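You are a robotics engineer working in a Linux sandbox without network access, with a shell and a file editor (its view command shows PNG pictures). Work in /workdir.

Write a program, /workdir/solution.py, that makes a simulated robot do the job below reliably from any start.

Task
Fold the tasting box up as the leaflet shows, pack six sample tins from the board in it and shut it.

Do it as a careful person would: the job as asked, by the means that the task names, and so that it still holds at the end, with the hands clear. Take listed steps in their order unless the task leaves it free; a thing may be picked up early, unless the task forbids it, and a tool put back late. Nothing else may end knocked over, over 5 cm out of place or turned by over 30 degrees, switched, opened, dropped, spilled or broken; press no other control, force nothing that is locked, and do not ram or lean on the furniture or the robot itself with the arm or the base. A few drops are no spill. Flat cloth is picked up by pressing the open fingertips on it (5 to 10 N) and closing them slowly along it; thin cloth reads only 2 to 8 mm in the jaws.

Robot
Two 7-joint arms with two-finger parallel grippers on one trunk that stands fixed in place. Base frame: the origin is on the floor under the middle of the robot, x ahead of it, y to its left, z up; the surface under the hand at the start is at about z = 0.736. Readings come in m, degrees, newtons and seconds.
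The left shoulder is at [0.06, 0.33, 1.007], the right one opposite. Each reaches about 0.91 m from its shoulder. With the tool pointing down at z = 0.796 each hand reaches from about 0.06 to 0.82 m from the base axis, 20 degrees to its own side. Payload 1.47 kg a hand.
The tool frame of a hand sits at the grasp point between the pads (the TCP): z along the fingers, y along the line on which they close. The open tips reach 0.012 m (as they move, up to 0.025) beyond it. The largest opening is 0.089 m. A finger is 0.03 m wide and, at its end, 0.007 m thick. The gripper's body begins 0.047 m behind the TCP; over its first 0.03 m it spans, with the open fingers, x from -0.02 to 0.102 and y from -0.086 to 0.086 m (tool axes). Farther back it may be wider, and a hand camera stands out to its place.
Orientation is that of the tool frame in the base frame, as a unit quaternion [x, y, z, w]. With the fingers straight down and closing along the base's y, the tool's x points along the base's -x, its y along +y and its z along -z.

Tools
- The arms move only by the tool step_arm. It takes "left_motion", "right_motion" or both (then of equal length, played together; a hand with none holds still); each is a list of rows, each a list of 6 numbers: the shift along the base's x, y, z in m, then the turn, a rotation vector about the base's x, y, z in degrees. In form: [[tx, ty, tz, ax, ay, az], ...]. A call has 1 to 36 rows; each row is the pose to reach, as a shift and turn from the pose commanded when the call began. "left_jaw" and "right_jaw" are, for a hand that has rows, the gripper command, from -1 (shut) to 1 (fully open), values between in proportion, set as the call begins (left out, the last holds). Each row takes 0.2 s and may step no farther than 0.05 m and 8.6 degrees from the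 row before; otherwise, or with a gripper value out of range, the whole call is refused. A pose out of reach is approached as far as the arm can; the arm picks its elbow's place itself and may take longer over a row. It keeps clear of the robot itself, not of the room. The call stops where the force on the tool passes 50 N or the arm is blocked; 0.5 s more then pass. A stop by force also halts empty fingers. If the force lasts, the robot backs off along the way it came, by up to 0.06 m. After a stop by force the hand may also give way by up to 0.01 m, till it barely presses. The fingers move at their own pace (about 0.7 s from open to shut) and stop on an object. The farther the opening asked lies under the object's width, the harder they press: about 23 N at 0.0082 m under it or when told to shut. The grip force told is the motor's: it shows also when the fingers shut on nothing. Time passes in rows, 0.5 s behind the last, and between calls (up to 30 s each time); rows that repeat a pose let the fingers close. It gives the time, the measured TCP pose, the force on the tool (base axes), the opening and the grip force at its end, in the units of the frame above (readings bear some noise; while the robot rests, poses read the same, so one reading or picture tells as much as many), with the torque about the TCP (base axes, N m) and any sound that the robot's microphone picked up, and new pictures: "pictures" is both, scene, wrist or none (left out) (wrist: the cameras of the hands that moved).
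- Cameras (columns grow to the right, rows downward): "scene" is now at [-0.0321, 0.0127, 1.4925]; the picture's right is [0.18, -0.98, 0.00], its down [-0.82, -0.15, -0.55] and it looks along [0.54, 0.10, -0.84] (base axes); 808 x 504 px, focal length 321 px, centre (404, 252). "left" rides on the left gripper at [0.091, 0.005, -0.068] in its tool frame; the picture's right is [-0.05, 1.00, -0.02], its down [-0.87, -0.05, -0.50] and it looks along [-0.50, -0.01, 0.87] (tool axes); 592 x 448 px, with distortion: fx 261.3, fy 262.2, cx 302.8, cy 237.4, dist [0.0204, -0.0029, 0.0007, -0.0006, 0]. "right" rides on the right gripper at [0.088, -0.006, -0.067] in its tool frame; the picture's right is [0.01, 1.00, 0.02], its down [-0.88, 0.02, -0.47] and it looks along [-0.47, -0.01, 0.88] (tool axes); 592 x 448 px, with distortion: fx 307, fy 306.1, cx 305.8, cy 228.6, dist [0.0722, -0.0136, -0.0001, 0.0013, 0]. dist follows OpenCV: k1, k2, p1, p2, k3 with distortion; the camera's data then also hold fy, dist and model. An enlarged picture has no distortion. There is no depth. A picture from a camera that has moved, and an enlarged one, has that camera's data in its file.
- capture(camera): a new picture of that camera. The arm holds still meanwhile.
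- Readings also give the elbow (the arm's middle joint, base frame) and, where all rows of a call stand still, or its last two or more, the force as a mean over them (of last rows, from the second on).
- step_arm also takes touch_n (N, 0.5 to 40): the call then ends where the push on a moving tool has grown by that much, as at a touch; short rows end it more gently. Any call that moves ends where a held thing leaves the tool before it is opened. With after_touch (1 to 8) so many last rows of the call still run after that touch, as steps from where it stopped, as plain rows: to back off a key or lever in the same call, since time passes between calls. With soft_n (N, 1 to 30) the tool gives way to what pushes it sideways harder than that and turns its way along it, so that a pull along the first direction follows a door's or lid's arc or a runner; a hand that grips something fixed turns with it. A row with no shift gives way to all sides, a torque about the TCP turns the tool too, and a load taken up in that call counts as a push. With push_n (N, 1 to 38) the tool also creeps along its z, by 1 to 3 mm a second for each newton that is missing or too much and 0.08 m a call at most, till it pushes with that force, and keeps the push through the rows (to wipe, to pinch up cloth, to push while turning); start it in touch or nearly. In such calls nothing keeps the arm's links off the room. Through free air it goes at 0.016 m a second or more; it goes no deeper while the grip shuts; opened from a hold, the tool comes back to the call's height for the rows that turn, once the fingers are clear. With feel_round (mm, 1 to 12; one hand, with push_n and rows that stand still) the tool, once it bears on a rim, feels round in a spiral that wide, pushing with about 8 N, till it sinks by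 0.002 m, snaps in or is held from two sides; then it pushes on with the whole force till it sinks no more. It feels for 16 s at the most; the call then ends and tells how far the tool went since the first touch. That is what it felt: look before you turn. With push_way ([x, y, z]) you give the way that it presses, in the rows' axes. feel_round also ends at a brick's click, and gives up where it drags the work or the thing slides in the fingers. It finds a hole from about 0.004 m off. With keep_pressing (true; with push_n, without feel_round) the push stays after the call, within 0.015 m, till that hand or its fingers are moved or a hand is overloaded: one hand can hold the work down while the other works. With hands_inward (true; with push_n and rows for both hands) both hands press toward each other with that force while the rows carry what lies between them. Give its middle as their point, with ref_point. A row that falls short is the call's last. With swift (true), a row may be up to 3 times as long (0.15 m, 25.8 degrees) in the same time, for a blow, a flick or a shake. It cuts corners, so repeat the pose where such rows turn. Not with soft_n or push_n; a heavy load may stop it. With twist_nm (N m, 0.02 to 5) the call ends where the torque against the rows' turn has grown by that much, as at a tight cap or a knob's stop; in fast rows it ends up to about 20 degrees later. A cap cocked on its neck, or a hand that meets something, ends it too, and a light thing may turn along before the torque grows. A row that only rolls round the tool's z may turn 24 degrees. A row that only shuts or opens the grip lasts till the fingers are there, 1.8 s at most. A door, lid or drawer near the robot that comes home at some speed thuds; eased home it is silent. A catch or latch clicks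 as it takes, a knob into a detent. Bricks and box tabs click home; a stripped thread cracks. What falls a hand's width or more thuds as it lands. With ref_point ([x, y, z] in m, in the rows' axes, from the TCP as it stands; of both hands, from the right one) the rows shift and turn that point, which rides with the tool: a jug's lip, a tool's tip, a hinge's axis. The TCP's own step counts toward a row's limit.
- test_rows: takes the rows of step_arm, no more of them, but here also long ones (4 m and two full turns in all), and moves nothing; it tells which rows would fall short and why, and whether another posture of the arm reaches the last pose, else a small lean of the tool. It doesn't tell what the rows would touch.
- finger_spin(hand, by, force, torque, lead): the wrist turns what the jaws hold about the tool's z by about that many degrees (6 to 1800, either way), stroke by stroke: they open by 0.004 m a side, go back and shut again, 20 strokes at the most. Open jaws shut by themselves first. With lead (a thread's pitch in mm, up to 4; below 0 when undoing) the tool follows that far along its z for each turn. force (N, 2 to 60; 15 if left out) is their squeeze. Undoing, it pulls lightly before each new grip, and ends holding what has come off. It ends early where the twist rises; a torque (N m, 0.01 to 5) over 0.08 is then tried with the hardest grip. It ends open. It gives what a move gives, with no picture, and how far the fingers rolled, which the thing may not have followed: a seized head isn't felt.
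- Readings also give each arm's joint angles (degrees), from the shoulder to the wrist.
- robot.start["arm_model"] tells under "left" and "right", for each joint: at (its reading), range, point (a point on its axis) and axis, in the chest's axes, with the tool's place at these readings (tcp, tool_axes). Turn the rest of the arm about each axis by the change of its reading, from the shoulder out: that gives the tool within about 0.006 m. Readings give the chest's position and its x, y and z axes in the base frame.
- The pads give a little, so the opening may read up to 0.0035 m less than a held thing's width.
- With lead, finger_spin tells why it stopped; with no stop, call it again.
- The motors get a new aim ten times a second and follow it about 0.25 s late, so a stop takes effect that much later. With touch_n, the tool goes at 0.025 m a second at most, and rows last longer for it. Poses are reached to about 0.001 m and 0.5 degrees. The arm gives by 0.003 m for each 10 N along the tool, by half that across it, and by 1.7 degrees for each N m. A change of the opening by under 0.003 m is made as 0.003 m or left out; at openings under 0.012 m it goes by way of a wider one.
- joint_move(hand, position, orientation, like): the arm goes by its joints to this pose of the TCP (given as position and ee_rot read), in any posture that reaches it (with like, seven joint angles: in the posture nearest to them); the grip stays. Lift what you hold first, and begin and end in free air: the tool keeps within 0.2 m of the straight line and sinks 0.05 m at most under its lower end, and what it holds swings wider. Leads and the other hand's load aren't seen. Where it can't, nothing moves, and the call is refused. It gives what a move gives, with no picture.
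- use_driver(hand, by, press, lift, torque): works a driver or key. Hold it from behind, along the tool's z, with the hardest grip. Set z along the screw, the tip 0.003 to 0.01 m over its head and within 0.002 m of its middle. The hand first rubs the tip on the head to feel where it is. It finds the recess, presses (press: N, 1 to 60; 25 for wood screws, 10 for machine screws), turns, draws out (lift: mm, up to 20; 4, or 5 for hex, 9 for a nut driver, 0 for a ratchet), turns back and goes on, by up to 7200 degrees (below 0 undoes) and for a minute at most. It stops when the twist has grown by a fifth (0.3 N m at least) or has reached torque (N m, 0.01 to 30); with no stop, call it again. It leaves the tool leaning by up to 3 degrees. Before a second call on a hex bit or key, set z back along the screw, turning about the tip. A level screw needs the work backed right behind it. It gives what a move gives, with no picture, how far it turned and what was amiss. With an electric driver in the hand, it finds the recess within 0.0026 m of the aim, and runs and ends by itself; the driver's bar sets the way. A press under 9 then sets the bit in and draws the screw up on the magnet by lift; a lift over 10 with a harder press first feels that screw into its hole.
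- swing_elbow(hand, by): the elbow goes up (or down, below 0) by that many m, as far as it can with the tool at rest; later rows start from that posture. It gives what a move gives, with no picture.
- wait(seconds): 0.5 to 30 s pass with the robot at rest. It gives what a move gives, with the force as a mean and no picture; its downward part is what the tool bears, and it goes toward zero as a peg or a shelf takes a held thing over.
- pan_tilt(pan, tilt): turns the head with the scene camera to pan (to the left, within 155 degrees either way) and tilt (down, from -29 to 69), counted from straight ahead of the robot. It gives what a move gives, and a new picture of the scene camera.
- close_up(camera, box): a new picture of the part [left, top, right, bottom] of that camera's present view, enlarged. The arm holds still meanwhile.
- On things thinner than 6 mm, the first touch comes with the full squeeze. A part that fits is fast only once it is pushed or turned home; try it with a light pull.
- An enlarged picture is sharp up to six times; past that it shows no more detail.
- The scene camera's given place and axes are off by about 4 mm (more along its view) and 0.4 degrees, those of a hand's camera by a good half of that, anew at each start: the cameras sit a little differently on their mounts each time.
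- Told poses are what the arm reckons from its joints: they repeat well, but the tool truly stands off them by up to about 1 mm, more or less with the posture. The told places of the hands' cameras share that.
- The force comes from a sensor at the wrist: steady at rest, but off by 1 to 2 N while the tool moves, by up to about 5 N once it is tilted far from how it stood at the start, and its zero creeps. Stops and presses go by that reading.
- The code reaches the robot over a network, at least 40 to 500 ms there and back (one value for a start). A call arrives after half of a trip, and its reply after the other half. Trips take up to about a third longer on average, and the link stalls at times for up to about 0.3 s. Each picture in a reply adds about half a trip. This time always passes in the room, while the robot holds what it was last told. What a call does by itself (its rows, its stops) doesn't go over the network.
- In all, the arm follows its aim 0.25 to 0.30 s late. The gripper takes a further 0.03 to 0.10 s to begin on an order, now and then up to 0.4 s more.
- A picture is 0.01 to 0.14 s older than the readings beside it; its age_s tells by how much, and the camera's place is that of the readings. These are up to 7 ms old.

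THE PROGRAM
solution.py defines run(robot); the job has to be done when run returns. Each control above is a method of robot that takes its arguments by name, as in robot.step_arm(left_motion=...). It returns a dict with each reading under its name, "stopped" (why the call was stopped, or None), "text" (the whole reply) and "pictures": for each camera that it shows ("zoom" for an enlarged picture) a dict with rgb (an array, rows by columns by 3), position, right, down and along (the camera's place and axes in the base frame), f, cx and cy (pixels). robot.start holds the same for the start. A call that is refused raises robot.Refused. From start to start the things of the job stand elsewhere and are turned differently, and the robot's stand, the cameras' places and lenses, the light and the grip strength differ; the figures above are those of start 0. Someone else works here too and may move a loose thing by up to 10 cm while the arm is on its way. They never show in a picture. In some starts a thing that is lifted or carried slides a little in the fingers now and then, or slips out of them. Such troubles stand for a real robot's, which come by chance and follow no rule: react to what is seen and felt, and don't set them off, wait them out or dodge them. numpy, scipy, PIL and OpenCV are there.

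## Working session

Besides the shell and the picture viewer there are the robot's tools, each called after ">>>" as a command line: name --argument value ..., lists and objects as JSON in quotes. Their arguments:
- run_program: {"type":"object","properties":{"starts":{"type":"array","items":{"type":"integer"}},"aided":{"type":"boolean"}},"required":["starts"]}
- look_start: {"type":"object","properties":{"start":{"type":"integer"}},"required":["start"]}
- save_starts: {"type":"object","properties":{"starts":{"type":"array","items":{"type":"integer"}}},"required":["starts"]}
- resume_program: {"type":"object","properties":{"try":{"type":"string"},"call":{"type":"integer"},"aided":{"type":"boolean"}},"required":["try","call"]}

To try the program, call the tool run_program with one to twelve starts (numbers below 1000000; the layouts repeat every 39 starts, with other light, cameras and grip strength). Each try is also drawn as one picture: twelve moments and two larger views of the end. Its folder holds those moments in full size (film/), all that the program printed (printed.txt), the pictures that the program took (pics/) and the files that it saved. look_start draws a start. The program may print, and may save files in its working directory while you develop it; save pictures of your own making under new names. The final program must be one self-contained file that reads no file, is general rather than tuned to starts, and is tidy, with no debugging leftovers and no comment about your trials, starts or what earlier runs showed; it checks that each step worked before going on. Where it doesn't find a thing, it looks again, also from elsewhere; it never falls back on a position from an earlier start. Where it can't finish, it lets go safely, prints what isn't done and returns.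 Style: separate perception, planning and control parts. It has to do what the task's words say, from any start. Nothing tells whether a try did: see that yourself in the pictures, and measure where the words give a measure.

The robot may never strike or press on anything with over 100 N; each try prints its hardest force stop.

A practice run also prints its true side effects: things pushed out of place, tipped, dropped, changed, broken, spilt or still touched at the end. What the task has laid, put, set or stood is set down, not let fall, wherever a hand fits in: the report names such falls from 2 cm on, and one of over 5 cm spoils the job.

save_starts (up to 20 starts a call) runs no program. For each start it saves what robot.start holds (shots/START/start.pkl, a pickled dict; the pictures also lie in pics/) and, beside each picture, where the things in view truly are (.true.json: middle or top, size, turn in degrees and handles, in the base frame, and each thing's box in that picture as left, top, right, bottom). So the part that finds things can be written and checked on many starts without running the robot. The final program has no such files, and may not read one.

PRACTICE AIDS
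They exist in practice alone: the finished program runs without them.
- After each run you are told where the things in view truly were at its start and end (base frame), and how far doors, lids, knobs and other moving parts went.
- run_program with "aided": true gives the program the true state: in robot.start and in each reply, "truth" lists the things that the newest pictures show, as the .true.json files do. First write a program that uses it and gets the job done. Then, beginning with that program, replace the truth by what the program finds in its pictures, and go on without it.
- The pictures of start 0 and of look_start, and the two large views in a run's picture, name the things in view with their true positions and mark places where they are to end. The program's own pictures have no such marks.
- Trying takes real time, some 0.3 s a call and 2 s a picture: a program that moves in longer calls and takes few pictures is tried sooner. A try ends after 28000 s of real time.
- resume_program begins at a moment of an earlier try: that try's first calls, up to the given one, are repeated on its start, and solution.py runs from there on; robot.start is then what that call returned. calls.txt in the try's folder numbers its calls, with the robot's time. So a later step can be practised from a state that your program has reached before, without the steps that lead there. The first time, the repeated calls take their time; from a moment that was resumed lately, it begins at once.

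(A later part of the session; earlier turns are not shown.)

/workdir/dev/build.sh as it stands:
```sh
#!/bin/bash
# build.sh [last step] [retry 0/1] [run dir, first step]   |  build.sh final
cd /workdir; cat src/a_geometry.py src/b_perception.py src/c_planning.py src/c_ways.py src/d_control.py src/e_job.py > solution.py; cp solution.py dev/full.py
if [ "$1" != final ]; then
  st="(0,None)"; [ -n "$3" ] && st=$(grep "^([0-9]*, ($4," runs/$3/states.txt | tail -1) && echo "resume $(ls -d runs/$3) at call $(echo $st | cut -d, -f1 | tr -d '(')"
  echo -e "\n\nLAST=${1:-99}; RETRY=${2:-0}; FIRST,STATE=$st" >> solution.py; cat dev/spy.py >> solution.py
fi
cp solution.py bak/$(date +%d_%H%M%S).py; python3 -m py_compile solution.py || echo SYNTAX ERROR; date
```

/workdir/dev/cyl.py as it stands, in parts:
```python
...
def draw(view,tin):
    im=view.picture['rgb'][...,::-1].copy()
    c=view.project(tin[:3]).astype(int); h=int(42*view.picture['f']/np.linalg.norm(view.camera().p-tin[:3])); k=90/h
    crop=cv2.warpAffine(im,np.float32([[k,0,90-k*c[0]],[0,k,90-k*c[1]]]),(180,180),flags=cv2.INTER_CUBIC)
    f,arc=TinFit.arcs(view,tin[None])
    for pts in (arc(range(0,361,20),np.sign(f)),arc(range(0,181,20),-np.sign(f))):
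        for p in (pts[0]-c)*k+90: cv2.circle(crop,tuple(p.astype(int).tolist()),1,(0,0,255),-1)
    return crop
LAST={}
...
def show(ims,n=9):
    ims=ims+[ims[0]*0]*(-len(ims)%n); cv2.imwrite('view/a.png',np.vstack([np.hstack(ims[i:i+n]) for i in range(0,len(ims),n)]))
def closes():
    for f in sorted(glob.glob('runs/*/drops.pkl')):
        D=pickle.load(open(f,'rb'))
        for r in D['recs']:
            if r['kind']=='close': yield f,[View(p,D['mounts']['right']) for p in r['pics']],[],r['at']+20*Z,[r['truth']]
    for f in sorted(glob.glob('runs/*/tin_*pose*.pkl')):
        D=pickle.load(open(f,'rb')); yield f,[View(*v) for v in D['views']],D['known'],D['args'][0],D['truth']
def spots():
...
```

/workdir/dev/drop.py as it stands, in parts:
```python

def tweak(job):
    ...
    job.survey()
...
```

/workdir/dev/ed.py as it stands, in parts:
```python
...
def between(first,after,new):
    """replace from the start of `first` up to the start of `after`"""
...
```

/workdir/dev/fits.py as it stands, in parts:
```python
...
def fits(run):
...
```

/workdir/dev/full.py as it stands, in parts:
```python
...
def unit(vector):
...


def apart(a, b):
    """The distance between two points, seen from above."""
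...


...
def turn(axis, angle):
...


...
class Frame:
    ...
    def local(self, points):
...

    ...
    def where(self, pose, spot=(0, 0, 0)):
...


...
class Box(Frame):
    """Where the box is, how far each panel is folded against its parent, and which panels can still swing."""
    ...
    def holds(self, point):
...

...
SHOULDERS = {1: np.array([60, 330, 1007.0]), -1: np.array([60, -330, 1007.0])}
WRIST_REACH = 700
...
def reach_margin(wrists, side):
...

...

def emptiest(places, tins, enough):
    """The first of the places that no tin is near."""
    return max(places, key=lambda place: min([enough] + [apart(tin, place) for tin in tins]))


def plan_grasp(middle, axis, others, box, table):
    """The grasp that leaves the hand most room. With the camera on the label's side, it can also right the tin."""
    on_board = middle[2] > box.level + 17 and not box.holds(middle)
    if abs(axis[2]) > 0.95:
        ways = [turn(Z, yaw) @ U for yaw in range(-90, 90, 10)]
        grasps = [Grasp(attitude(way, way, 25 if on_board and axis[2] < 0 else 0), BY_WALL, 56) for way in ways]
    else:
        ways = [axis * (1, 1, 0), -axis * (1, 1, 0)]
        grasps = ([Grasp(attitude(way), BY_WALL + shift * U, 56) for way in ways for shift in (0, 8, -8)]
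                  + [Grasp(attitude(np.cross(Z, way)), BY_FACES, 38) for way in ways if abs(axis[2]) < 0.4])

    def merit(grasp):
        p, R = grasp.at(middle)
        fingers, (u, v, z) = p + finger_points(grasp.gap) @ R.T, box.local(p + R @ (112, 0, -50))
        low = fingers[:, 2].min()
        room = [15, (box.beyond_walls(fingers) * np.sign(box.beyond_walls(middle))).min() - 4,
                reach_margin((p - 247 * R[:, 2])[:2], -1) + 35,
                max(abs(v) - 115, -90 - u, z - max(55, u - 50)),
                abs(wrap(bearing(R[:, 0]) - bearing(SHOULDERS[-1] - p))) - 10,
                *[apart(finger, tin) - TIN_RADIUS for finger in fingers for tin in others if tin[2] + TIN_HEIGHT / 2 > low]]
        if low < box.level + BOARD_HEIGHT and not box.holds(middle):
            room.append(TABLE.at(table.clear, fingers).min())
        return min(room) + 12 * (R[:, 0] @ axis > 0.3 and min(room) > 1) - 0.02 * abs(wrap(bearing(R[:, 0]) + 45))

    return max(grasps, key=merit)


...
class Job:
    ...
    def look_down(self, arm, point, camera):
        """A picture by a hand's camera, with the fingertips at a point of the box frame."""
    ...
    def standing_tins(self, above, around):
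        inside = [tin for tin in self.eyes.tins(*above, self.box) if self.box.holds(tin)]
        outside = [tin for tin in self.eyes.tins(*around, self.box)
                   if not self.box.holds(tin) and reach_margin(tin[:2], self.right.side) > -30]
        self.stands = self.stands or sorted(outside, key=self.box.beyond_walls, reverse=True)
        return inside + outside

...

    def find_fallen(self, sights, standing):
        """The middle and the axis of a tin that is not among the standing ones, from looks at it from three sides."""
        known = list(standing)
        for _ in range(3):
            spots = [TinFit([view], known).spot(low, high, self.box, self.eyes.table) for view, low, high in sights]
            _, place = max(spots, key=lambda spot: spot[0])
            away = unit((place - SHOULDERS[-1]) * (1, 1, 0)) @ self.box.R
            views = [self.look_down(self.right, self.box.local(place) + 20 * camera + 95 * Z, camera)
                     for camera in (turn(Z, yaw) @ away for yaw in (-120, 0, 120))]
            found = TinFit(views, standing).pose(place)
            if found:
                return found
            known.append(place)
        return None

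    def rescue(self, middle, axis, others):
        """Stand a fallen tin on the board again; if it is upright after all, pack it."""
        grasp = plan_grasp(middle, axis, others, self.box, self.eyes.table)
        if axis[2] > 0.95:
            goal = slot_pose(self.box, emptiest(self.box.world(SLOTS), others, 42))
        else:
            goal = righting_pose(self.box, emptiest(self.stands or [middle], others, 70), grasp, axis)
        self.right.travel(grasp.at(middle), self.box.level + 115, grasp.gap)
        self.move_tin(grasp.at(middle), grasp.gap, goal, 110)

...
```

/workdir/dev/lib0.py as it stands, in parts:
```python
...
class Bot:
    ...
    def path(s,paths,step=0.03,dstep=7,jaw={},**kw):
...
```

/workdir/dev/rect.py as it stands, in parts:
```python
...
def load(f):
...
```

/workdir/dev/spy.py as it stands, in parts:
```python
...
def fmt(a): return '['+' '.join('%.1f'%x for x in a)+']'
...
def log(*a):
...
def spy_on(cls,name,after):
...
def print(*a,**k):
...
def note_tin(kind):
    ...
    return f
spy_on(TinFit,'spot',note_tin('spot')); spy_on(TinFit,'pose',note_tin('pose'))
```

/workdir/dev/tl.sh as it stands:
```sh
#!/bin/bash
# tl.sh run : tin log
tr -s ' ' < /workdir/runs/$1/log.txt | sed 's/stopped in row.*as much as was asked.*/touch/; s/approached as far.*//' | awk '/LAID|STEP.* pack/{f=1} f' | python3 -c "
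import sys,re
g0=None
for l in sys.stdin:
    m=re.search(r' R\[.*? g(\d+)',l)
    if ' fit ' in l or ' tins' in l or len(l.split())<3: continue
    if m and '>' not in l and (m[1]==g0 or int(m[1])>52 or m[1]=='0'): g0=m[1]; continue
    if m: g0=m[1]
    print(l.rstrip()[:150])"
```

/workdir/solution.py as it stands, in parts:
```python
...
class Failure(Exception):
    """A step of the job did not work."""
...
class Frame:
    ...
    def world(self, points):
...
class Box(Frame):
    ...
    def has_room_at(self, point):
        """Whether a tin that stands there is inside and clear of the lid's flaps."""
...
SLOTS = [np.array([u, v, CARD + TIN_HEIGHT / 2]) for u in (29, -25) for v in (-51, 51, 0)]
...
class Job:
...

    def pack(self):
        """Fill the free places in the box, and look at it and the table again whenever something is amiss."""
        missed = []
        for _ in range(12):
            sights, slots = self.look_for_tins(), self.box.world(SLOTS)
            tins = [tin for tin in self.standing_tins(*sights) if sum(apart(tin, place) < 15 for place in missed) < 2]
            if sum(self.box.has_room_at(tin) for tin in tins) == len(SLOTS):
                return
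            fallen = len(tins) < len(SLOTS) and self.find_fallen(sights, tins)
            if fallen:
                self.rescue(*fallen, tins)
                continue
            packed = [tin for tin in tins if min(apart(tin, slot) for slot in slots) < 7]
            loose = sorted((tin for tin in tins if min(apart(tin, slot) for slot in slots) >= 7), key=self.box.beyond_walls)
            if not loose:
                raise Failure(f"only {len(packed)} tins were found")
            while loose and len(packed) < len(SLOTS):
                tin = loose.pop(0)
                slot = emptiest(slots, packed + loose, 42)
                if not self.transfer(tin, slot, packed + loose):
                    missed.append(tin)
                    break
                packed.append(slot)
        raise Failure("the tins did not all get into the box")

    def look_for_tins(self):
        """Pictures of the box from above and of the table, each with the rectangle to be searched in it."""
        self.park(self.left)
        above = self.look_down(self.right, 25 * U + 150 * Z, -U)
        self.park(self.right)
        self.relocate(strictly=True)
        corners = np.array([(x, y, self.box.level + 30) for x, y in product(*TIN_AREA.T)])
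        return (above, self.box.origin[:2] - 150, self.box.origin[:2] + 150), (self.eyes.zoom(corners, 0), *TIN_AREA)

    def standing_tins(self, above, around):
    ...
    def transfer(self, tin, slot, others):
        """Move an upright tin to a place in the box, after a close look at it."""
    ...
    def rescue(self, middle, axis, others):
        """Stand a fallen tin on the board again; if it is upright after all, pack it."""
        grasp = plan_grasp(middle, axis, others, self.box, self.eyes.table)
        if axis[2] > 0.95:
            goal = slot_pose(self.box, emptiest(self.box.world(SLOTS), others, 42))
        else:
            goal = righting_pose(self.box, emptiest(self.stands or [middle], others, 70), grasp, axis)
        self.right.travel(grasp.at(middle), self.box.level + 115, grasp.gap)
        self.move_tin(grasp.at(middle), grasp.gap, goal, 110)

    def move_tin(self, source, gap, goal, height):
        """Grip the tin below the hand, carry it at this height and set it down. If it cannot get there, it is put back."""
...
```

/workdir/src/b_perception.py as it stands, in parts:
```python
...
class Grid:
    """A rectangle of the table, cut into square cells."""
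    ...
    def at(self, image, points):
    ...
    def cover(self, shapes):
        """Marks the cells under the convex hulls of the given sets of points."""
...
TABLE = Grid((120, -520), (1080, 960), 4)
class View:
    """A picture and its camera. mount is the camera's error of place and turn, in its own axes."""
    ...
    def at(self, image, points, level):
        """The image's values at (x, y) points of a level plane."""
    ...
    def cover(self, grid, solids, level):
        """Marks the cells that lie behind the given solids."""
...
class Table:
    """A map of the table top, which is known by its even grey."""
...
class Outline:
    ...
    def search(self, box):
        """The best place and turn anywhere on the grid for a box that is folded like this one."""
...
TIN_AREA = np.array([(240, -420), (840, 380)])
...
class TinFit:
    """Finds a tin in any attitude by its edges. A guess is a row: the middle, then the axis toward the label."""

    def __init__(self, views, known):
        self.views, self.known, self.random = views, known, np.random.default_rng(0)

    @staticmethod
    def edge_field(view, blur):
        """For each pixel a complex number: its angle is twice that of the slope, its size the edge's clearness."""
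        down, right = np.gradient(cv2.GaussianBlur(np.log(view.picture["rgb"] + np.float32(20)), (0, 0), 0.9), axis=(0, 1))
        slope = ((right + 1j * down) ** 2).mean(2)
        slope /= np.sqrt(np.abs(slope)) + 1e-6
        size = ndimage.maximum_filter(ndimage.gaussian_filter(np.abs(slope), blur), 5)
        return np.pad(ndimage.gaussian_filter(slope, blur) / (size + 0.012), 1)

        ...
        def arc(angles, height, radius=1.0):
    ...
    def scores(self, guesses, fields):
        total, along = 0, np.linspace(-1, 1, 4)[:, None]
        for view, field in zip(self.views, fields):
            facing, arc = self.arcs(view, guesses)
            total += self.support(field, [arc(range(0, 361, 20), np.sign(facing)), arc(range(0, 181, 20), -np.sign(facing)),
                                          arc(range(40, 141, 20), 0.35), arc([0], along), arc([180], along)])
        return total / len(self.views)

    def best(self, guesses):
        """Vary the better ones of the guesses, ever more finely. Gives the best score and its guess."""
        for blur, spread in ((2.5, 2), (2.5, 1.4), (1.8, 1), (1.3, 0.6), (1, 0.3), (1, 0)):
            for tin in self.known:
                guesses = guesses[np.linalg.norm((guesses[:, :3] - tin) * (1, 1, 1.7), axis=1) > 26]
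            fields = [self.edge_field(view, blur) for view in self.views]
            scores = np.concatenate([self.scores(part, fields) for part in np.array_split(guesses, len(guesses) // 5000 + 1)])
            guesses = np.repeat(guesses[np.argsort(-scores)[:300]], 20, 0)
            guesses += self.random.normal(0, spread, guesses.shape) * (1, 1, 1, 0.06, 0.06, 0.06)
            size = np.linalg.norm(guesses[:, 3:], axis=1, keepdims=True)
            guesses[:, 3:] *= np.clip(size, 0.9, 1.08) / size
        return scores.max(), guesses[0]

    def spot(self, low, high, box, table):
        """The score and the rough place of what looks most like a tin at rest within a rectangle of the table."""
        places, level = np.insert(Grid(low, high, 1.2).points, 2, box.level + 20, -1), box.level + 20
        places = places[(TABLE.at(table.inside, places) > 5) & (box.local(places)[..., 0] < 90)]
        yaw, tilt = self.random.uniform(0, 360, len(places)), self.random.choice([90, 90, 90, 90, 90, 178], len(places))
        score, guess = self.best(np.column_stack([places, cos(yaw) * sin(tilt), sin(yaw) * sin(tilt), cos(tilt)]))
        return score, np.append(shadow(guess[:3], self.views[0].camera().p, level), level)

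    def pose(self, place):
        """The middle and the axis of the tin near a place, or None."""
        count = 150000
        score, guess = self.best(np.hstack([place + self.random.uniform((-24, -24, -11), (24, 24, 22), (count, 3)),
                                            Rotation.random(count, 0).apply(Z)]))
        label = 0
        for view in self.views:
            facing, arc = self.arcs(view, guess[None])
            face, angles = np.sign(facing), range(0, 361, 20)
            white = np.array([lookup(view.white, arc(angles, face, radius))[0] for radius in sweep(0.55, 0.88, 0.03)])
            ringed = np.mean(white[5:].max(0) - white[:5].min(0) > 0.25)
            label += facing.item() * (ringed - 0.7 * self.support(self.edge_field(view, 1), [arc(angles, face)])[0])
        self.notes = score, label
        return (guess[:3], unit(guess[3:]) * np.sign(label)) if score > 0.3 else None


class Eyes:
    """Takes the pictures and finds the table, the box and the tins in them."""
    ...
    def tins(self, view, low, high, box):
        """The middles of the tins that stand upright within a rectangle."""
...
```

View /workdir/view/a.png

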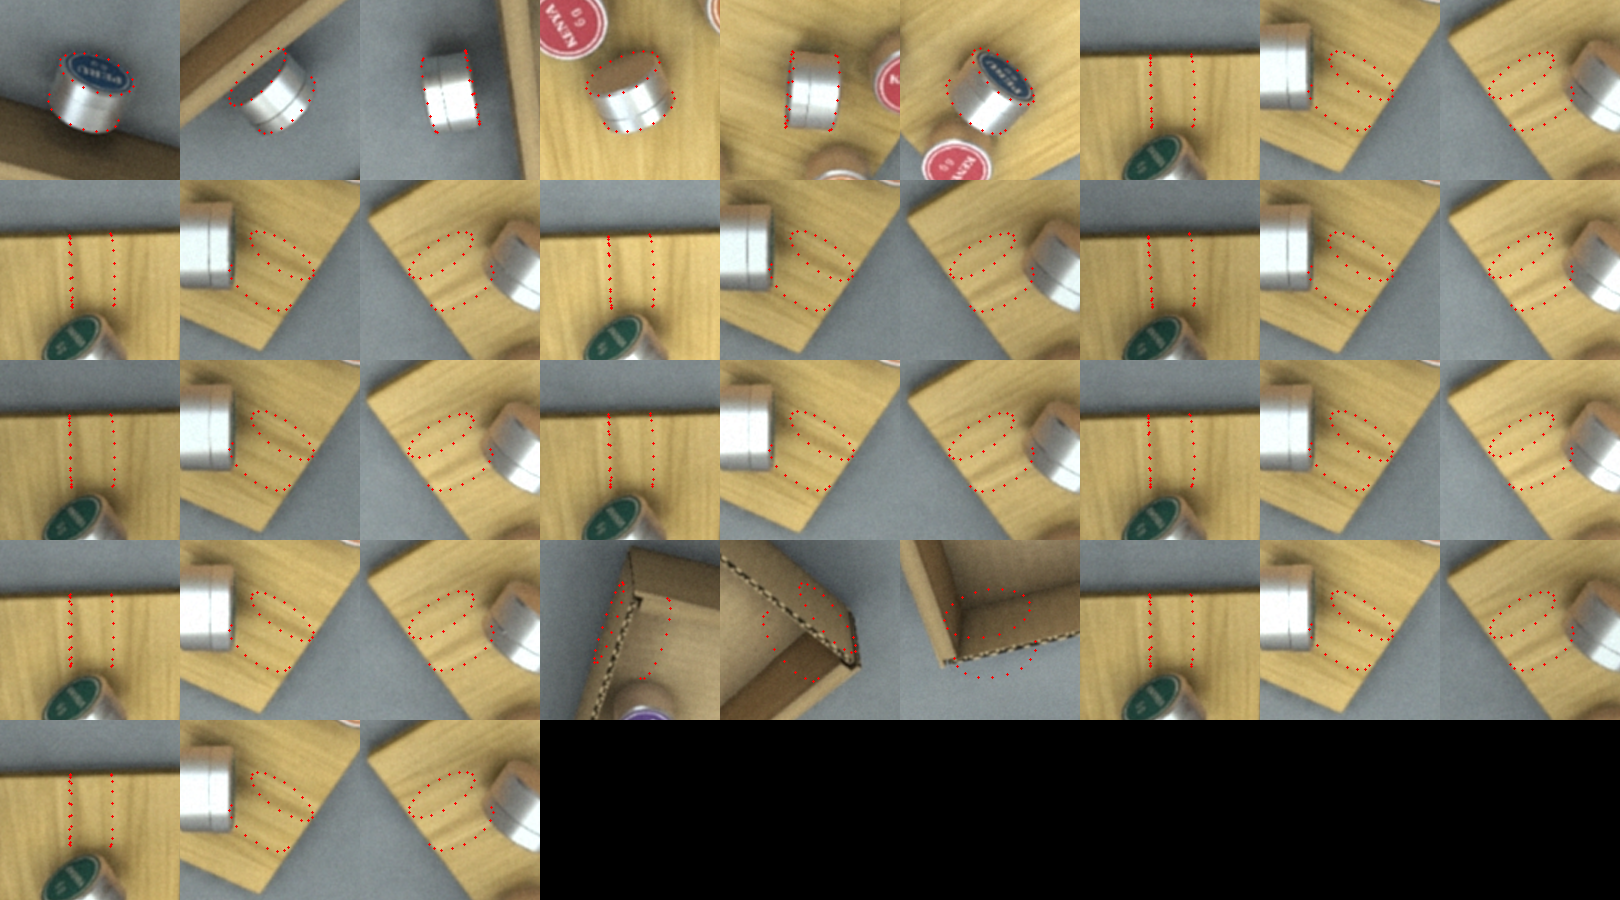

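```bash
cd /workdir && cat > dev/gl.py <<'E'
from cyl import *
def glints(view,low,high,box,table,known):
    grid=Grid(low,high,2); level=box.level+30
    white=view.at(view.white,grid.points,level); ok=np.isfinite(white)&(view.cover(grid,view.hiders,level)==0)
    white=ndimage.gaussian_filter(np.where(ok,white,np.nanmedian(white)),1.5)
    shine=ndimage.white_tophat(white,21)
    ok&=(TABLE.at(table.inside,grid.points)>5)&(box.local(np.insert(grid.points,2,0,-1))[...,0]<90)
    for t in known: ok&=np.linalg.norm(grid.points-t[:2],axis=-1)>24
    pk=ok&(shine==ndimage.maximum_filter(shine*ok,15))
    return sorted(zip(shine[pk],map(tuple,grid.points[pk])),reverse=True)
def extra():
    for d,n,sc in(('066_start53','514_zoom',None),('058_start20','433_zoom',None),('058_start20','430_right',None)):
        F=pickle.load(open(f'runs/{d}/fits.pkl','rb'))[-1]; box=Box(*F['box'][:2]); sc=sorted(glob.glob(f'runs/{d}/pics/*_scene.png'))[-1][:-4]
        T=Table(View(rect.load(sc),F['mount']),box.level); v=View(rect.load(f'runs/{d}/pics/{n}'),F['mount'] if 'zoom' in n else np.zeros(6))
        r=TIN_AREA if 'zoom' in n else (box.origin[:2]-150,box.origin[:2]+150); e=Eyes(None,None); e.table=T
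        yield '     '+d+n+'    ',v,e.tins(v,*r,box),r,box,T,[]
import itertools
for f,view,known,r,box,T,tr in itertools.chain(extra(),spots()):
    if re.search('071.*_(4[4-9]|[56]).*spot',f): continue
    out=''
    for sc,p in glints(view,*r,box,T,known)[:4]:
        d=min([99]+[apart(np.array(t['centre'])*1000,p) for t in tr if t['tilt']>5]); out+='  %.2f %s'%(sc,'ok%.0f'%d if d<24 else 'X(%d %d)'%tuple(box.local([*p,0])[:2]))
    print(f[5:-4],sum(t['tilt']>5 for t in tr),out)
E
python3 dev/gl.py
```

```text
066_start53514_zoom 0   0.71 X(84 -96)  0.64 X(51 119)  0.63 X(-313 -149)  0.61 X(-93 -58)
058_start20433_zoom 0   1.04 X(-73 -21)  0.64 X(83 -90)  0.63 X(-19 -26)  0.60 X(26 -24)
058_start20430_right 0   1.20 X(-74 -25)  0.68 X(-64 111)  0.64 X(47 29)  0.52 X(89 86)
069_start0/drops 2   0.80 ok17  0.46 X(89 -89)  0.37 ok14  0.35 X(-65 -31)
069_start0/drops 2   1.13 ok14  0.73 X(-322 132)  0.72 X(22 -305)  0.68 X(-27 -315)
070_start0/tin_360_spot448 1   0.57 ok6  0.44 X(87 -89)  0.35 X(-67 10)  0.34 X(-67 36)
070_start0/tin_360_spot504 1   0.76 ok6  0.71 X(-324 131)  0.71 X(23 -305)  0.69 X(-27 -315)
071_start0/tin_375_spot448 2   0.75 ok4  0.42 X(89 -89)  0.34 X(89 83)  0.33 X(-67 36)
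071_start0/tin_375_spot504 2   1.04 ok6  0.73 ok7  0.71 X(23 -305)  0.69 X(-29 -315)
071_start0/tin_399_spot448 2   0.42 X(89 -89)  0.32 X(89 83)  0.19 X(-86 -101)  0.17 X(-20 -39)
071_start0/tin_399_spot504 2   1.04 ok6  1.01 ok7  0.71 X(21 -305)  0.68 X(-326 131)
071_start0/tin_425_spot448 1   0.47 X(89 -89)  0.33 X(89 83)  0.18 X(-86 -101)  0.16 X(-19 -31)
071_start0/tin_425_spot504 1   1.04 ok6  0.71 X(23 -305)  0.68 X(-27 -315)  0.68 X(-326 131)
```

```bash
cd /workdir && python3 - <<'E'
s=open('dev/gl.py').read()
s=s.replace("    shine=ndimage.white_tophat(white,21)\n","")
s=s.replace("    for t in known:","    shine=white-ndimage.percentile_filter(white,75,footprint=np.pad(np.zeros((29,29)),1,constant_values=1))\n    if MODE: shine=np.minimum(shine,white-np.percentile(white[ok],70))\n    for t in known:")
s=s.replace("import itertools","import itertools; MODE=int(sys.argv[1])")
open('dev/gl.py','w').write(s)
E
python3 dev/gl.py 0; python3 dev/gl.py 1
```

```text
066_start53514_zoom 0   0.34 X(-312 -155)  0.28 X(56 123)  0.26 X(21 112)  0.23 X(-24 13)
058_start20433_zoom 0   0.68 X(-75 -22)  0.33 X(-25 -24)  0.24 X(-208 -350)  0.22 X(-158 -346)
058_start20430_right 0   1.14 X(-76 -25)  0.39 X(-91 95)  0.28 X(-19 -1)  0.25 X(-90 33)
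069_start0/drops 2   0.54 ok9  0.32 ok14  0.18 X(-87 -85)  0.15 X(-22 -21)
069_start0/drops 2   0.83 ok14  0.58 ok14  0.47 X(-1 -311)  0.21 X(-300 138)
070_start0/tin_360_spot448 1   0.44 ok6  0.14 X(-89 -79)  0.12 X(-87 85)  0.07 X(-91 -39)
070_start0/tin_360_spot504 1   0.59 ok5  0.48 X(-1 -311)  0.22 X(-299 138)  0.09 X(-68 -354)
071_start0/tin_375_spot448 2   0.61 ok4  0.14 X(-92 -77)  0.11 X(-89 83)  0.07 X(-24 -38)
071_start0/tin_375_spot504 2   0.82 ok6  0.60 ok6  0.48 X(-3 -313)  0.12 X(-293 138)
071_start0/tin_399_spot448 2   0.13 X(-90 -77)  0.09 X(-90 76)  0.08 X(-90 -19)  0.08 X(-25 -38)
071_start0/tin_399_spot504 2   0.82 ok6  0.79 ok9  0.47 X(-3 -313)  0.12 X(-288 138)
071_start0/tin_425_spot448 1   0.14 X(-89 -79)  0.08 X(-88 75)  0.08 X(-92 -21)  0.07 X(-36 147)
071_start0/tin_425_spot504 1   0.81 ok6  0.47 X(-1 -311)  0.13 X(-290 134)  0.11 X(-271 140)
066_start53514_zoom 0   0.34 X(-312 -155)  0.05 X(-138 4)  0.04 X(-187 36)  0.03 X(-134 60)
058_start20433_zoom 0   0.64 X(-79 -24)  0.14 X(-208 -350)  0.14 X(-257 -354)  0.10 X(-160 -347)
058_start20430_right 0   0.97 X(-76 -25)  0.21 X(-91 95)  0.19 X(-88 -82)  0.11 X(63 114)
069_start0/drops 2   0.39 ok8  0.21 ok14  0.10 X(-84 -99)  0.07 X(-38 147)
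069_start0/drops 2   0.56 ok9  0.50 ok6  0.35 X(-15 -312)  0.33 X(10 -308)
070_start0/tin_360_spot448 1   0.34 ok6  0.09 X(-84 -97)  0.07 X(-38 147)  0.05 X(-2 150)
070_start0/tin_360_spot504 1   0.56 ok4  0.35 X(-13 -312)  0.34 X(17 -305)  0.09 X(-68 -354)
071_start0/tin_375_spot448 2   0.51 ok4  0.09 X(-86 -97)  0.07 X(-38 147)  0.06 X(-88 -125)
071_start0/tin_375_spot504 2   0.56 ok3  0.52 ok6  0.34 X(-13 -312)  0.34 X(9 -308)
071_start0/tin_399_spot448 2   0.08 X(-86 -101)  0.07 X(-36 147)  0.06 X(-84 -123)  0.05 X(-79 111)
071_start0/tin_399_spot504 2   0.52 ok6  0.52 ok9  0.35 X(-15 -312)  0.10 X(-68 -348)
071_start0/tin_425_spot448 1   0.08 X(-86 -99)  0.07 X(-36 147)  0.05 X(-12 1)  0.05 X(-81 111)
071_start0/tin_425_spot504 1   0.53 ok6  0.35 X(-15 -312)  0.34 X(10 -308)  0.10 X(-68 -348)
```

```bash
cd /workdir && python3 - <<'E'
import sys
sys.path.insert(0,'/workdir/dev'); from ed import *
between('    def spot(self, low','    def pose(self, place)','')
sub("(size + 0.012)","(size + 0.04)")
sub("if score > 0.3 else None","if score > 0.2 else None")
s=open('src/b_perception.py').read().rstrip()+'''

    def glints(self, view, low, high, box):
        """Bright spots within a rectangle, each with its strength. The bare metal of a fallen tin makes one."""
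        grid, level = Grid(low, high, 2), box.level + 28
        places, white = np.insert(grid.points, 2, level, -1), view.at(view.white, grid.points, level)
        seen = np.isfinite(white) & (view.cover(grid, view.hiders, level) == 0)
        free = seen & (TABLE.at(self.table.inside, places) > 5) & (box.local(places)[..., 0] < 90)
        white = ndimage.gaussian_filter(np.where(seen, white - np.percentile(white[free], 70), 0), 1.5)
        around = ndimage.percentile_filter(white, 75, footprint=np.pad(np.zeros((29, 29)), 1, constant_values=1))
        shine = (white - np.maximum(around, 0)) * free
        peaks = (shine > 0.12) & (shine == ndimage.maximum_filter(shine, 15))
        return list(zip(shine[peaks], places[peaks]))


'''
open('src/b_perception.py','w').write(s)
sub("(-24, -24, -11), (24, 24, 22)","(-22, -22, -19), (22, 22, 15)")
between('    def find_fallen(','    def rescue(','''    def find_fallen(self, sights, standing):
        """The middle and the axis of a tin that is not among the standing ones, from looks at it from three sides."""
        glints, known = [glint for sight in sights for glint in self.eyes.glints(*sight, self.box)], list(standing)
        for _, place in sorted(glints, key=lambda glint: -glint[0]):
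            if in_reach(place) and all(apart(place, other) > 24 for other in known):
                known.append(place)
                views = [self.look_down(self.right, *look) for look in looks_round(self.box, place)]
                found = TinFit(views, standing).pose(place)
                if found:
                    return found
        return None

''')
sub('''                   if not self.box.holds(tin) and reach_margin(tin[:2], self.right.side) > -30]''','''XX''')
sub('''self.eyes.tins(*around, self.box)
XX''','''self.eyes.tins(*around, self.box) if not self.box.holds(tin) and in_reach(tin)]''')
sub('''def emptiest(''','''def in_reach(tin):
    return reach_margin(tin[:2], -1) > -30


def looks_round(box, place):
    """Fingertip points and camera sides, in the box frame, for looks at a place from three sides."""
    away = unit((place - SHOULDERS[-1]) * (1, 1, 0))
    point = place + 85 * Z + away * min(0, WRIST_REACH - apart(place, SHOULDERS[-1]))
    return [(box.local(point), turn(Z, yaw - box.yaw) @ away) for yaw in (-120, 0, 120)]


def emptiest(''')
sub('''BY_WALL + shift * U, 56)''','''BY_WALL + (shift, 0, 3), 56)''')
s=open('dev/spy.py').read()
s=s.replace("spy_on(TinFit,'spot',note_tin('spot')); ","spy_on(Eyes,'glints',lambda s,r,*a:log('  glints',*['%.2f'%k+fmt(a[-1].local(t)[:2]) for k,t in r])); ")
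open('dev/spy.py','w').write(s)
E
dev/build.sh 99 0 >/dev/null; python3 dev/cyl.py pose "069|tin_(3|40|43|60)"
```

```text
069_start0/drops [0.46 0.67] [ 0.49  0.33 -1.34] tilt 146/144 size 0.93 2.8s
069_start0/drops [ 0.56 -1.22] [ 0.14 -0.28  1.42] tilt 178/180 size 0.90 2.8s
071_start0/tin_384_pose448 [0.33 0.34] [-0.24 -0.53 -1.21] tilt 90/88 size 0.95 2.8s
071_start0/tin_408_pose448 [0.32 0.21] [-0.28  0.12 -1.45] tilt 89/88 size 0.95 2.7s
071_start0/tin_434_pose448 [ 0.26 -0.03] [ -5.51 -34.09 -19.98] tilt 85/88 size 0.90 2.8s
071_start0/tin_604_pose448 [ 0.15 -0.25] [ 14.22 -89.75   6.76] None size 1.04 2.9s
```

```bash
cd /workdir && cat > dev/t5.py <<'E'
from cyl import *
ims=[]
for f,views,known,at,tr in closes():
    if not re.search('tin_(3|40)',f): continue
    S=TinFit(views,known); r=S.pose(at); g=LAST['r'][1]
    for v in views:
        ims.append(draw(v,g)); F=TinFit.edge_field(v,1)[1:-1,1:-1]
        v.picture=dict(v.picture,rgb=np.dstack([np.clip(np.abs(F)*300,0,255).astype(np.uint8)]*3)); ims.append(draw(v,g))
show(ims,6); im=cv2.imread('view/a.png'); cv2.imwrite('view/a.png',cv2.resize(im,None,fx=1.4,fy=1.4))
E
python3 dev/t5.py
```

```text
(no output)
```

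View /workdir/view/a.png

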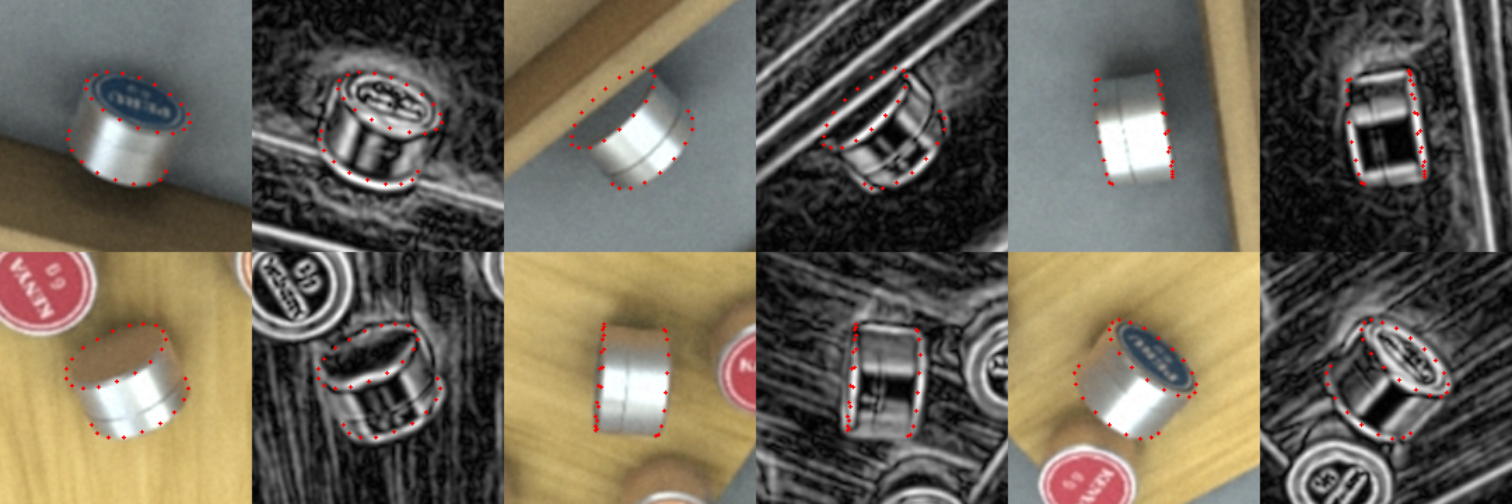

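```bash
cd /workdir && python3 - <<'E'
import sys
sys.path.insert(0,'/workdir/dev'); from ed import *
sub("arc(range(40, 141, 20), 0.35), ","")
sub("white[:5].min(0) > 0.25","white[:5].min(0) > 0.15")
sub("np.clip(size, 0.9, 1.08)","np.clip(size, 0.92, 1.1)")
sub("A guess is a row: the middle, then the axis toward the label.","A guess is a row: its middle and its axis, whose length is its scale.")
sub("The middle and the axis of the tin near a place, or None.","The middle of the tin near a place and its axis toward the label, or None.")
between('    def pack(self):','    def look_for_tins','''    def pack(self):
        """Fill the free places in the box, and look at it and the table again whenever something is amiss."""
        missed = []

        def misses(tin):
            return sum(apart(tin, place) < 15 for place in missed)

        for _ in range(14):
            sights, slots = self.look_for_tins(), self.box.world(SLOTS)
            tins = self.standing_tins(*sights)
            if sum(self.box.has_room_at(tin) for tin in tins) == len(SLOTS):
                return
            tins = [tin for tin in tins if misses(tin) < 2]
            fallen = len(tins) < len(SLOTS) and next((tin for tin in self.fallen_tins(sights, tins) if misses(tin[0]) < 3), None)
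            if fallen:
                missed += [] if self.rescue(*fallen, tins) else [fallen[0]]
                continue
            packed = [tin for tin in tins if min(apart(tin, slot) for slot in slots) < 7]
            loose = sorted((tin for tin in tins if min(apart(tin, slot) for slot in slots) >= 7), key=self.box.beyond_walls)
            if not loose:
                raise Failure(f"only {len(packed)} tins were found")
            while loose and len(packed) < len(SLOTS):
                tin = loose.pop(0)
                slot = emptiest(slots, packed + loose, 42)
                if not self.transfer(tin, slot, packed + loose):
                    missed.append(tin)
                    break
                packed.append(slot)
        raise Failure("the tins did not all get into the box")

''')
between('    def find_fallen(','    def rescue(','''    def fallen_tins(self, sights, standing):
        """The middle and the axis of each tin that is not among the standing ones, from looks at it from three sides."""
        glints, known = [glint for sight in sights for glint in self.eyes.glints(*sight, self.box)], list(standing)
        for _, place in sorted(glints, key=lambda glint: -glint[0]):
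            if in_reach(place) and all(apart(place, other) > 24 for other in known):
                known.append(place)
                views = [self.look_down(self.right, *look) for look in looks_round(self.box, place)]
                found = TinFit(views, standing).pose(place)
                if found:
                    yield found

''')
sub("        self.move_tin(grasp.at(middle), grasp.gap, goal, 110)","        return self.move_tin(grasp.at(middle), grasp.gap, goal, 110)")
E
dev/build.sh 99 0 >/dev/null; python3 dev/cyl.py pose "069|tin_(3|40|43|60)"; sed -i 's/score > 0.2 else/score > 0.27 else/' src/b_perception.py
dev/build.sh 99 0 068_start0 16; cat dev/drop.py >> solution.py; echo "SEED=0; PLAN=[0,None,(15,10,20,30),(-90,30,180,35),(-20,60,90,30),None]" >> solution.py
```

```text
069_start0/drops [ 0.5  -0.59] [ 0.53  0.01 -0.85] tilt 146/144 size 0.94 2.7s
069_start0/drops [0.59 1.34] [ 0.21 -0.54  0.03] tilt 179/180 size 0.92 2.7s
071_start0/tin_384_pose448 [0.39 0.31] [ 0.14 -0.79 -0.97] tilt 89/88 size 0.93 2.8s
071_start0/tin_408_pose448 [ 0.41 -0.17] [-0.55 -0.11 -1.2 ] tilt 89/88 size 0.93 2.7s
071_start0/tin_434_pose448 [ 0.24 -0.03] [ -5.27 -33.75 -20.12] tilt 87/88 size 0.92 2.8s
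071_start0/tin_604_pose448 [0.15 0.56] [ 14.2  -89.11   8.05] None size 1.05 2.7s
resume runs/068_start0 at call 307
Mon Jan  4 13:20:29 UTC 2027
```

>>> resume_program --try "068_start0" --call 307 --aided true

```text
start 0: the program ran to its end; ended at 995 s after 287 calls; force stops 0; side effects: none; picture: runs/072_start0/film.png
truly, at the start (base frame, m): tasting box middle [0.488, 0.217, 0.738], turned -104.0 degrees; sample tin middle [0.476, -0.179, 0.757], turned -33.0 degrees; tasting box inside top [0.49, 0.217, 0.739], turned -104.0 degrees; sample tin middle [0.411, -0.06, 0.757], turned -138.0 degrees; sample tin middle [0.551, -0.178, 0.757], turned -73.0 degrees; sample tin middle [0.408, -0.14, 0.757], turned 45.0 degrees; sample tin middle [0.555, -0.107, 0.757], turned -127.0 degrees; sample tin middle [0.465, -0.077, 0.757], turned -89.0 degrees; tasting box right side middle [0.461, 0.11, 0.738], turned to 0.0 degrees (shut 90.0, open 0.0); board middle [0.478, -0.122, 0.741], turned -93.0 degrees; tasting box right front ear middle [0.369, 0.133, 0.738], turned to -0.0 degrees (shut 90.0, open 0.0); tasting box front wall middle [0.397, 0.24, 0.738], turned to -0.0 degrees (shut 90.0, open 0.0); tasting box wall top middle [0.371, 0.247, 0.738], turned to -0.0 degrees (shut 90.0, open 0.0); tasting box inner wall middle [0.345, 0.253, 0.738], turned to 0.0 degrees (shut 90.0, open 0.0); tasting box right back ear middle [0.551, 0.088, 0.738], turned to 0.0 degrees (shut 90.0, open 0.0); tasting box back wall middle [0.578, 0.195, 0.738], turned to -0.0 degrees (shut 90.0, open 0.0)
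truly, at the end (base frame, m): tasting box middle [0.483, 0.137, 0.738], turned -5.0 degrees; sample tin middle [0.538, 0.161, 0.75], turned -138.0 degrees; tasting box inside top [0.484, 0.138, 0.739], turned -5.0 degrees; sample tin middle [0.449, 0.054, 0.754], turned -2.0 degrees; sample tin middle [0.432, 0.118, 0.75], turned -119.0 degrees; sample tin middle [0.435, 0.17, 0.75], turned -89.0 degrees; sample tin middle [0.486, 0.169, 0.75], turned -87.0 degrees; sample tin middle [0.534, 0.107, 0.75], turned -32.0 degrees; tasting box wall top middle [0.478, 0.071, 0.786], turned to 88.3 degrees (shut 90.0, open 0.0); tasting box front wall middle [0.478, 0.067, 0.762], turned to 89.4 degrees (shut 90.0, open 0.0); tasting box inner wall middle [0.478, 0.075, 0.763], turned to 90.8 degrees (shut 90.0, open 0.0); tasting box left front ear middle [0.421, 0.076, 0.762], turned to 89.6 degrees (shut 90.0, open 0.0); tasting box left side middle [0.397, 0.144, 0.762], turned to 89.7 degrees (shut 90.0, open 0.0); tasting box right side middle [0.57, 0.129, 0.762], turned to 89.6 degrees (shut 90.0, open 0.0); tasting box left back ear middle [0.43, 0.209, 0.762], turned to 86.0 degrees (shut 90.0, open 0.0); tasting box right back ear middle [0.549, 0.199, 0.762], turned to 85.9 degrees (shut 90.0, open 0.0)
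truly, parts that move: tasting box right side turns from 90 (shut) to 0 (open) degrees: 0 at the start, 0 to 89.6 on the way, 89.6 at the end; tasting box right front ear turns from 90 (shut) to 0 (open) degrees: -0 at the start, -0 to 89.6 on the way, 89.6 at the end; tasting box front wall turns from 90 (shut) to 0 (open) degrees: -0 at the start, -0 to 90.5 on the way, 89.4 at the end; tasting box wall top turns from 90 (shut) to 0 (open) degrees: -0 at the start, -0 to 88.4 on the way, 88.3 at the end; tasting box inner wall turns from 90 (shut) to 0 (open) degrees: 0 at the start, 0 to 94.2 on the way, 90.8 at the end; tasting box right back ear turns from 90 (shut) to 0 (open) degrees: 0 at the start, 0 to 86 on the way, 85.9 at the end; tasting box back wall turns from 90 (shut) to 0 (open) degrees: -0 at the start, -0 to 43.5 on the way, 42.3 at the end; tasting box lid flap turns from 90 (shut) to 0 (open) degrees: 71 at the start, 71 to 71 on the way, 71 at the end
FAIL only 5 tins were found
[ 28.9 -52.5  13.9] 0
[-85.2  27.3  17.9] 88
[-22.8  49.5  13.9] 0
[29.3 50.8 13.9] 0
[32.5 -0.1 13.9] 0
[-25.3 -53.   13.9] 0
```

```bash
cd /workdir; dev/tl.sh 072_start0 | cut -c1-220 | tail -70
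```

```text
369 647s LAID
370 648s R[-21.7 64.6 88.8] F[0.1 1.0 -0.2] g42
376 656s glints 0.63[-86.5 27.1] 0.56[-22.6 56.4]
376 656s glints 0.56[-82.6 29.5] 0.35[-16.4 -316.3] 0.55[-22.0 48.4] 0.33[9.2 -310.2]
385 670s pose [0.4 -0.0] [-83.0 28.1 16.5][-1.0 -0.0 -0.0] truth [-82.5 28.5 17.9]88
388 679s R[-82.6 22.5 50.4] F[-0.2 -1.9 5.5] g49 > touch
396 687s glints 0.58[-88.6 26.6] 0.52[-22.8 56.3]
396 687s glints 0.55[-85.8 29.4] 0.35[-16.4 -316.0] 0.55[-23.2 48.7] 0.34[9.1 -309.8]
405 699s pose [0.4 0.1] [-83.9 28.2 17.0][-1.0 -0.0 -0.0] truth [-83.7 28.6 17.9]88
408 708s R[-81.8 25.2 50.5] F[-1.1 0.4 3.4] g56 > touch
416 716s glints 0.62[-88.6 26.5] 0.56[-22.9 56.3]
416 716s glints 0.56[-87.3 29.6] 0.34[-17.6 -315.7] 0.55[-22.7 49.2] 0.34[8.0 -309.5]
425 729s pose [0.4 -0.1] [-85.9 28.5 17.3][-1.0 -0.0 -0.0] truth [-85.2 28.8 17.9]88
428 738s R[-76.8 27.3 51.5] F[-0.9 -0.5 3.0] g56 > touch
436 746s glints 0.62[-88.6 26.4] 0.57[-23.0 56.2]
436 746s glints 0.56[-85.9 29.4] 0.36[-17.5 -315.9] 0.55[-23.2 47.0] 0.34[8.0 -309.7]
445 758s pose [0.4 -0.1] [-86.1 28.1 17.2][-1.0 -0.0 -0.0] truth [-85.8 28.5 17.9]88
454 774s pose [0.4 0.1] [-22.9 51.7 20.3][-0.0 -1.0 0.0] truth [-22.6 52.1 20.9]88
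455 780s R[-23.0 52.0 90.6] F[-0.4 -0.1 0.3] g38
458 785s R[-22.6 51.8 24.7] F[-0.3 0.3 0.6] g22
463 794s R[-307.9 -94.5 31.2] F[-0.3 0.2 0.5] g22 > touch
464 795s R[-307.9 -94.5 31.4] F[-0.0 0.2 0.4] g30
471 803s glints 0.61[-86.7 26.4]
471 803s glints 0.55[-313.1 -101.6] 0.56[-87.7 28.9] 0.34[-16.9 -316.2]
480 817s pose [0.4 -0.1] [-86.2 27.5 17.8][-1.0 -0.0 -0.0] truth [-85.7 28.0 17.9]88
489 832s pose [0.4 -0.2] [-308.3 -95.0 27.1][1.0 -0.0 0.0] truth [-308.6 -95.2 27.9]88
493 842s R[-315.5 -94.6 25.2] F[-0.3 0.2 0.1] g35
498 849s R[-311.5 -94.2 21.6] F[0.3 0.4 -0.1] g35 > touch
499 850s R[-311.9 -94.2 22.1] F[0.6 0.4 0.0] g43
522 881s glints 0.61[-88.7 26.2]
522 881s glints 0.56[-85.9 31.0] 0.35[-16.8 -316.2]
531 894s pose [0.4 -0.1] [-86.1 27.4 17.0][-1.0 -0.0 -0.0] truth [-85.7 28.0 17.9]88
536 906s R[-214.0 -1.0 14.9] F[-0.3 0.3 0.7] g35
541 913s R[29.4 51.6 8.1] F[-0.6 0.1 0.8] g35 > touch
542 915s R[29.4 51.6 8.9] F[-0.3 0.2 -0.2] g43
548 926s R[-264.4 -36.0 15.7] F[-0.4 0.1 0.0] g35
553 934s R[30.6 -1.5 9.0] F[-0.4 -0.2 0.7] g35 > touch
554 935s R[30.6 -1.5 9.8] F[-0.5 -0.1 0.3] g43
560 944s R[-313.2 -21.1 15.8] F[-0.4 0.1 2.4] g35
565 952s R[-23.7 -52.5 9.0] F[-0.6 0.2 0.7] g35 > touch
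566 953s R[-24.0 -51.5 9.8] F[-0.6 -0.0 0.2] g43
572 962s R[-329.4 -90.0 14.9] F[-0.2 -0.1 0.1] g35
577 970s R[-23.2 49.1 8.3] F[-0.7 -0.2 0.6] g35 > touch
578 971s R[-23.6 49.9 8.9] F[-0.4 -0.1 0.3] g42
585 979s glints 0.60[-86.5 26.9]
585 979s glints 0.55[-85.2 28.3] 0.36[-18.3 -317.4] 0.34[7.2 -311.2]
594 994s pose [0.4 -0.1] [-85.5 27.1 16.8][-1.0 0.0 -0.0] truth [-85.2 27.3 17.9]88
594 994s SAY [ 28.9 -52.5 13.9] 0
594 994s SAY [-85.2 27.3 17.9] 88
594 994s SAY [-22.8 49.5 13.9] 0
594 994s SAY [29.3 50.8 13.9] 0
594 994s SAY [32.5 -0.1 13.9] 0
594 994s SAY [-25.3 -53. 13.9] 0
```

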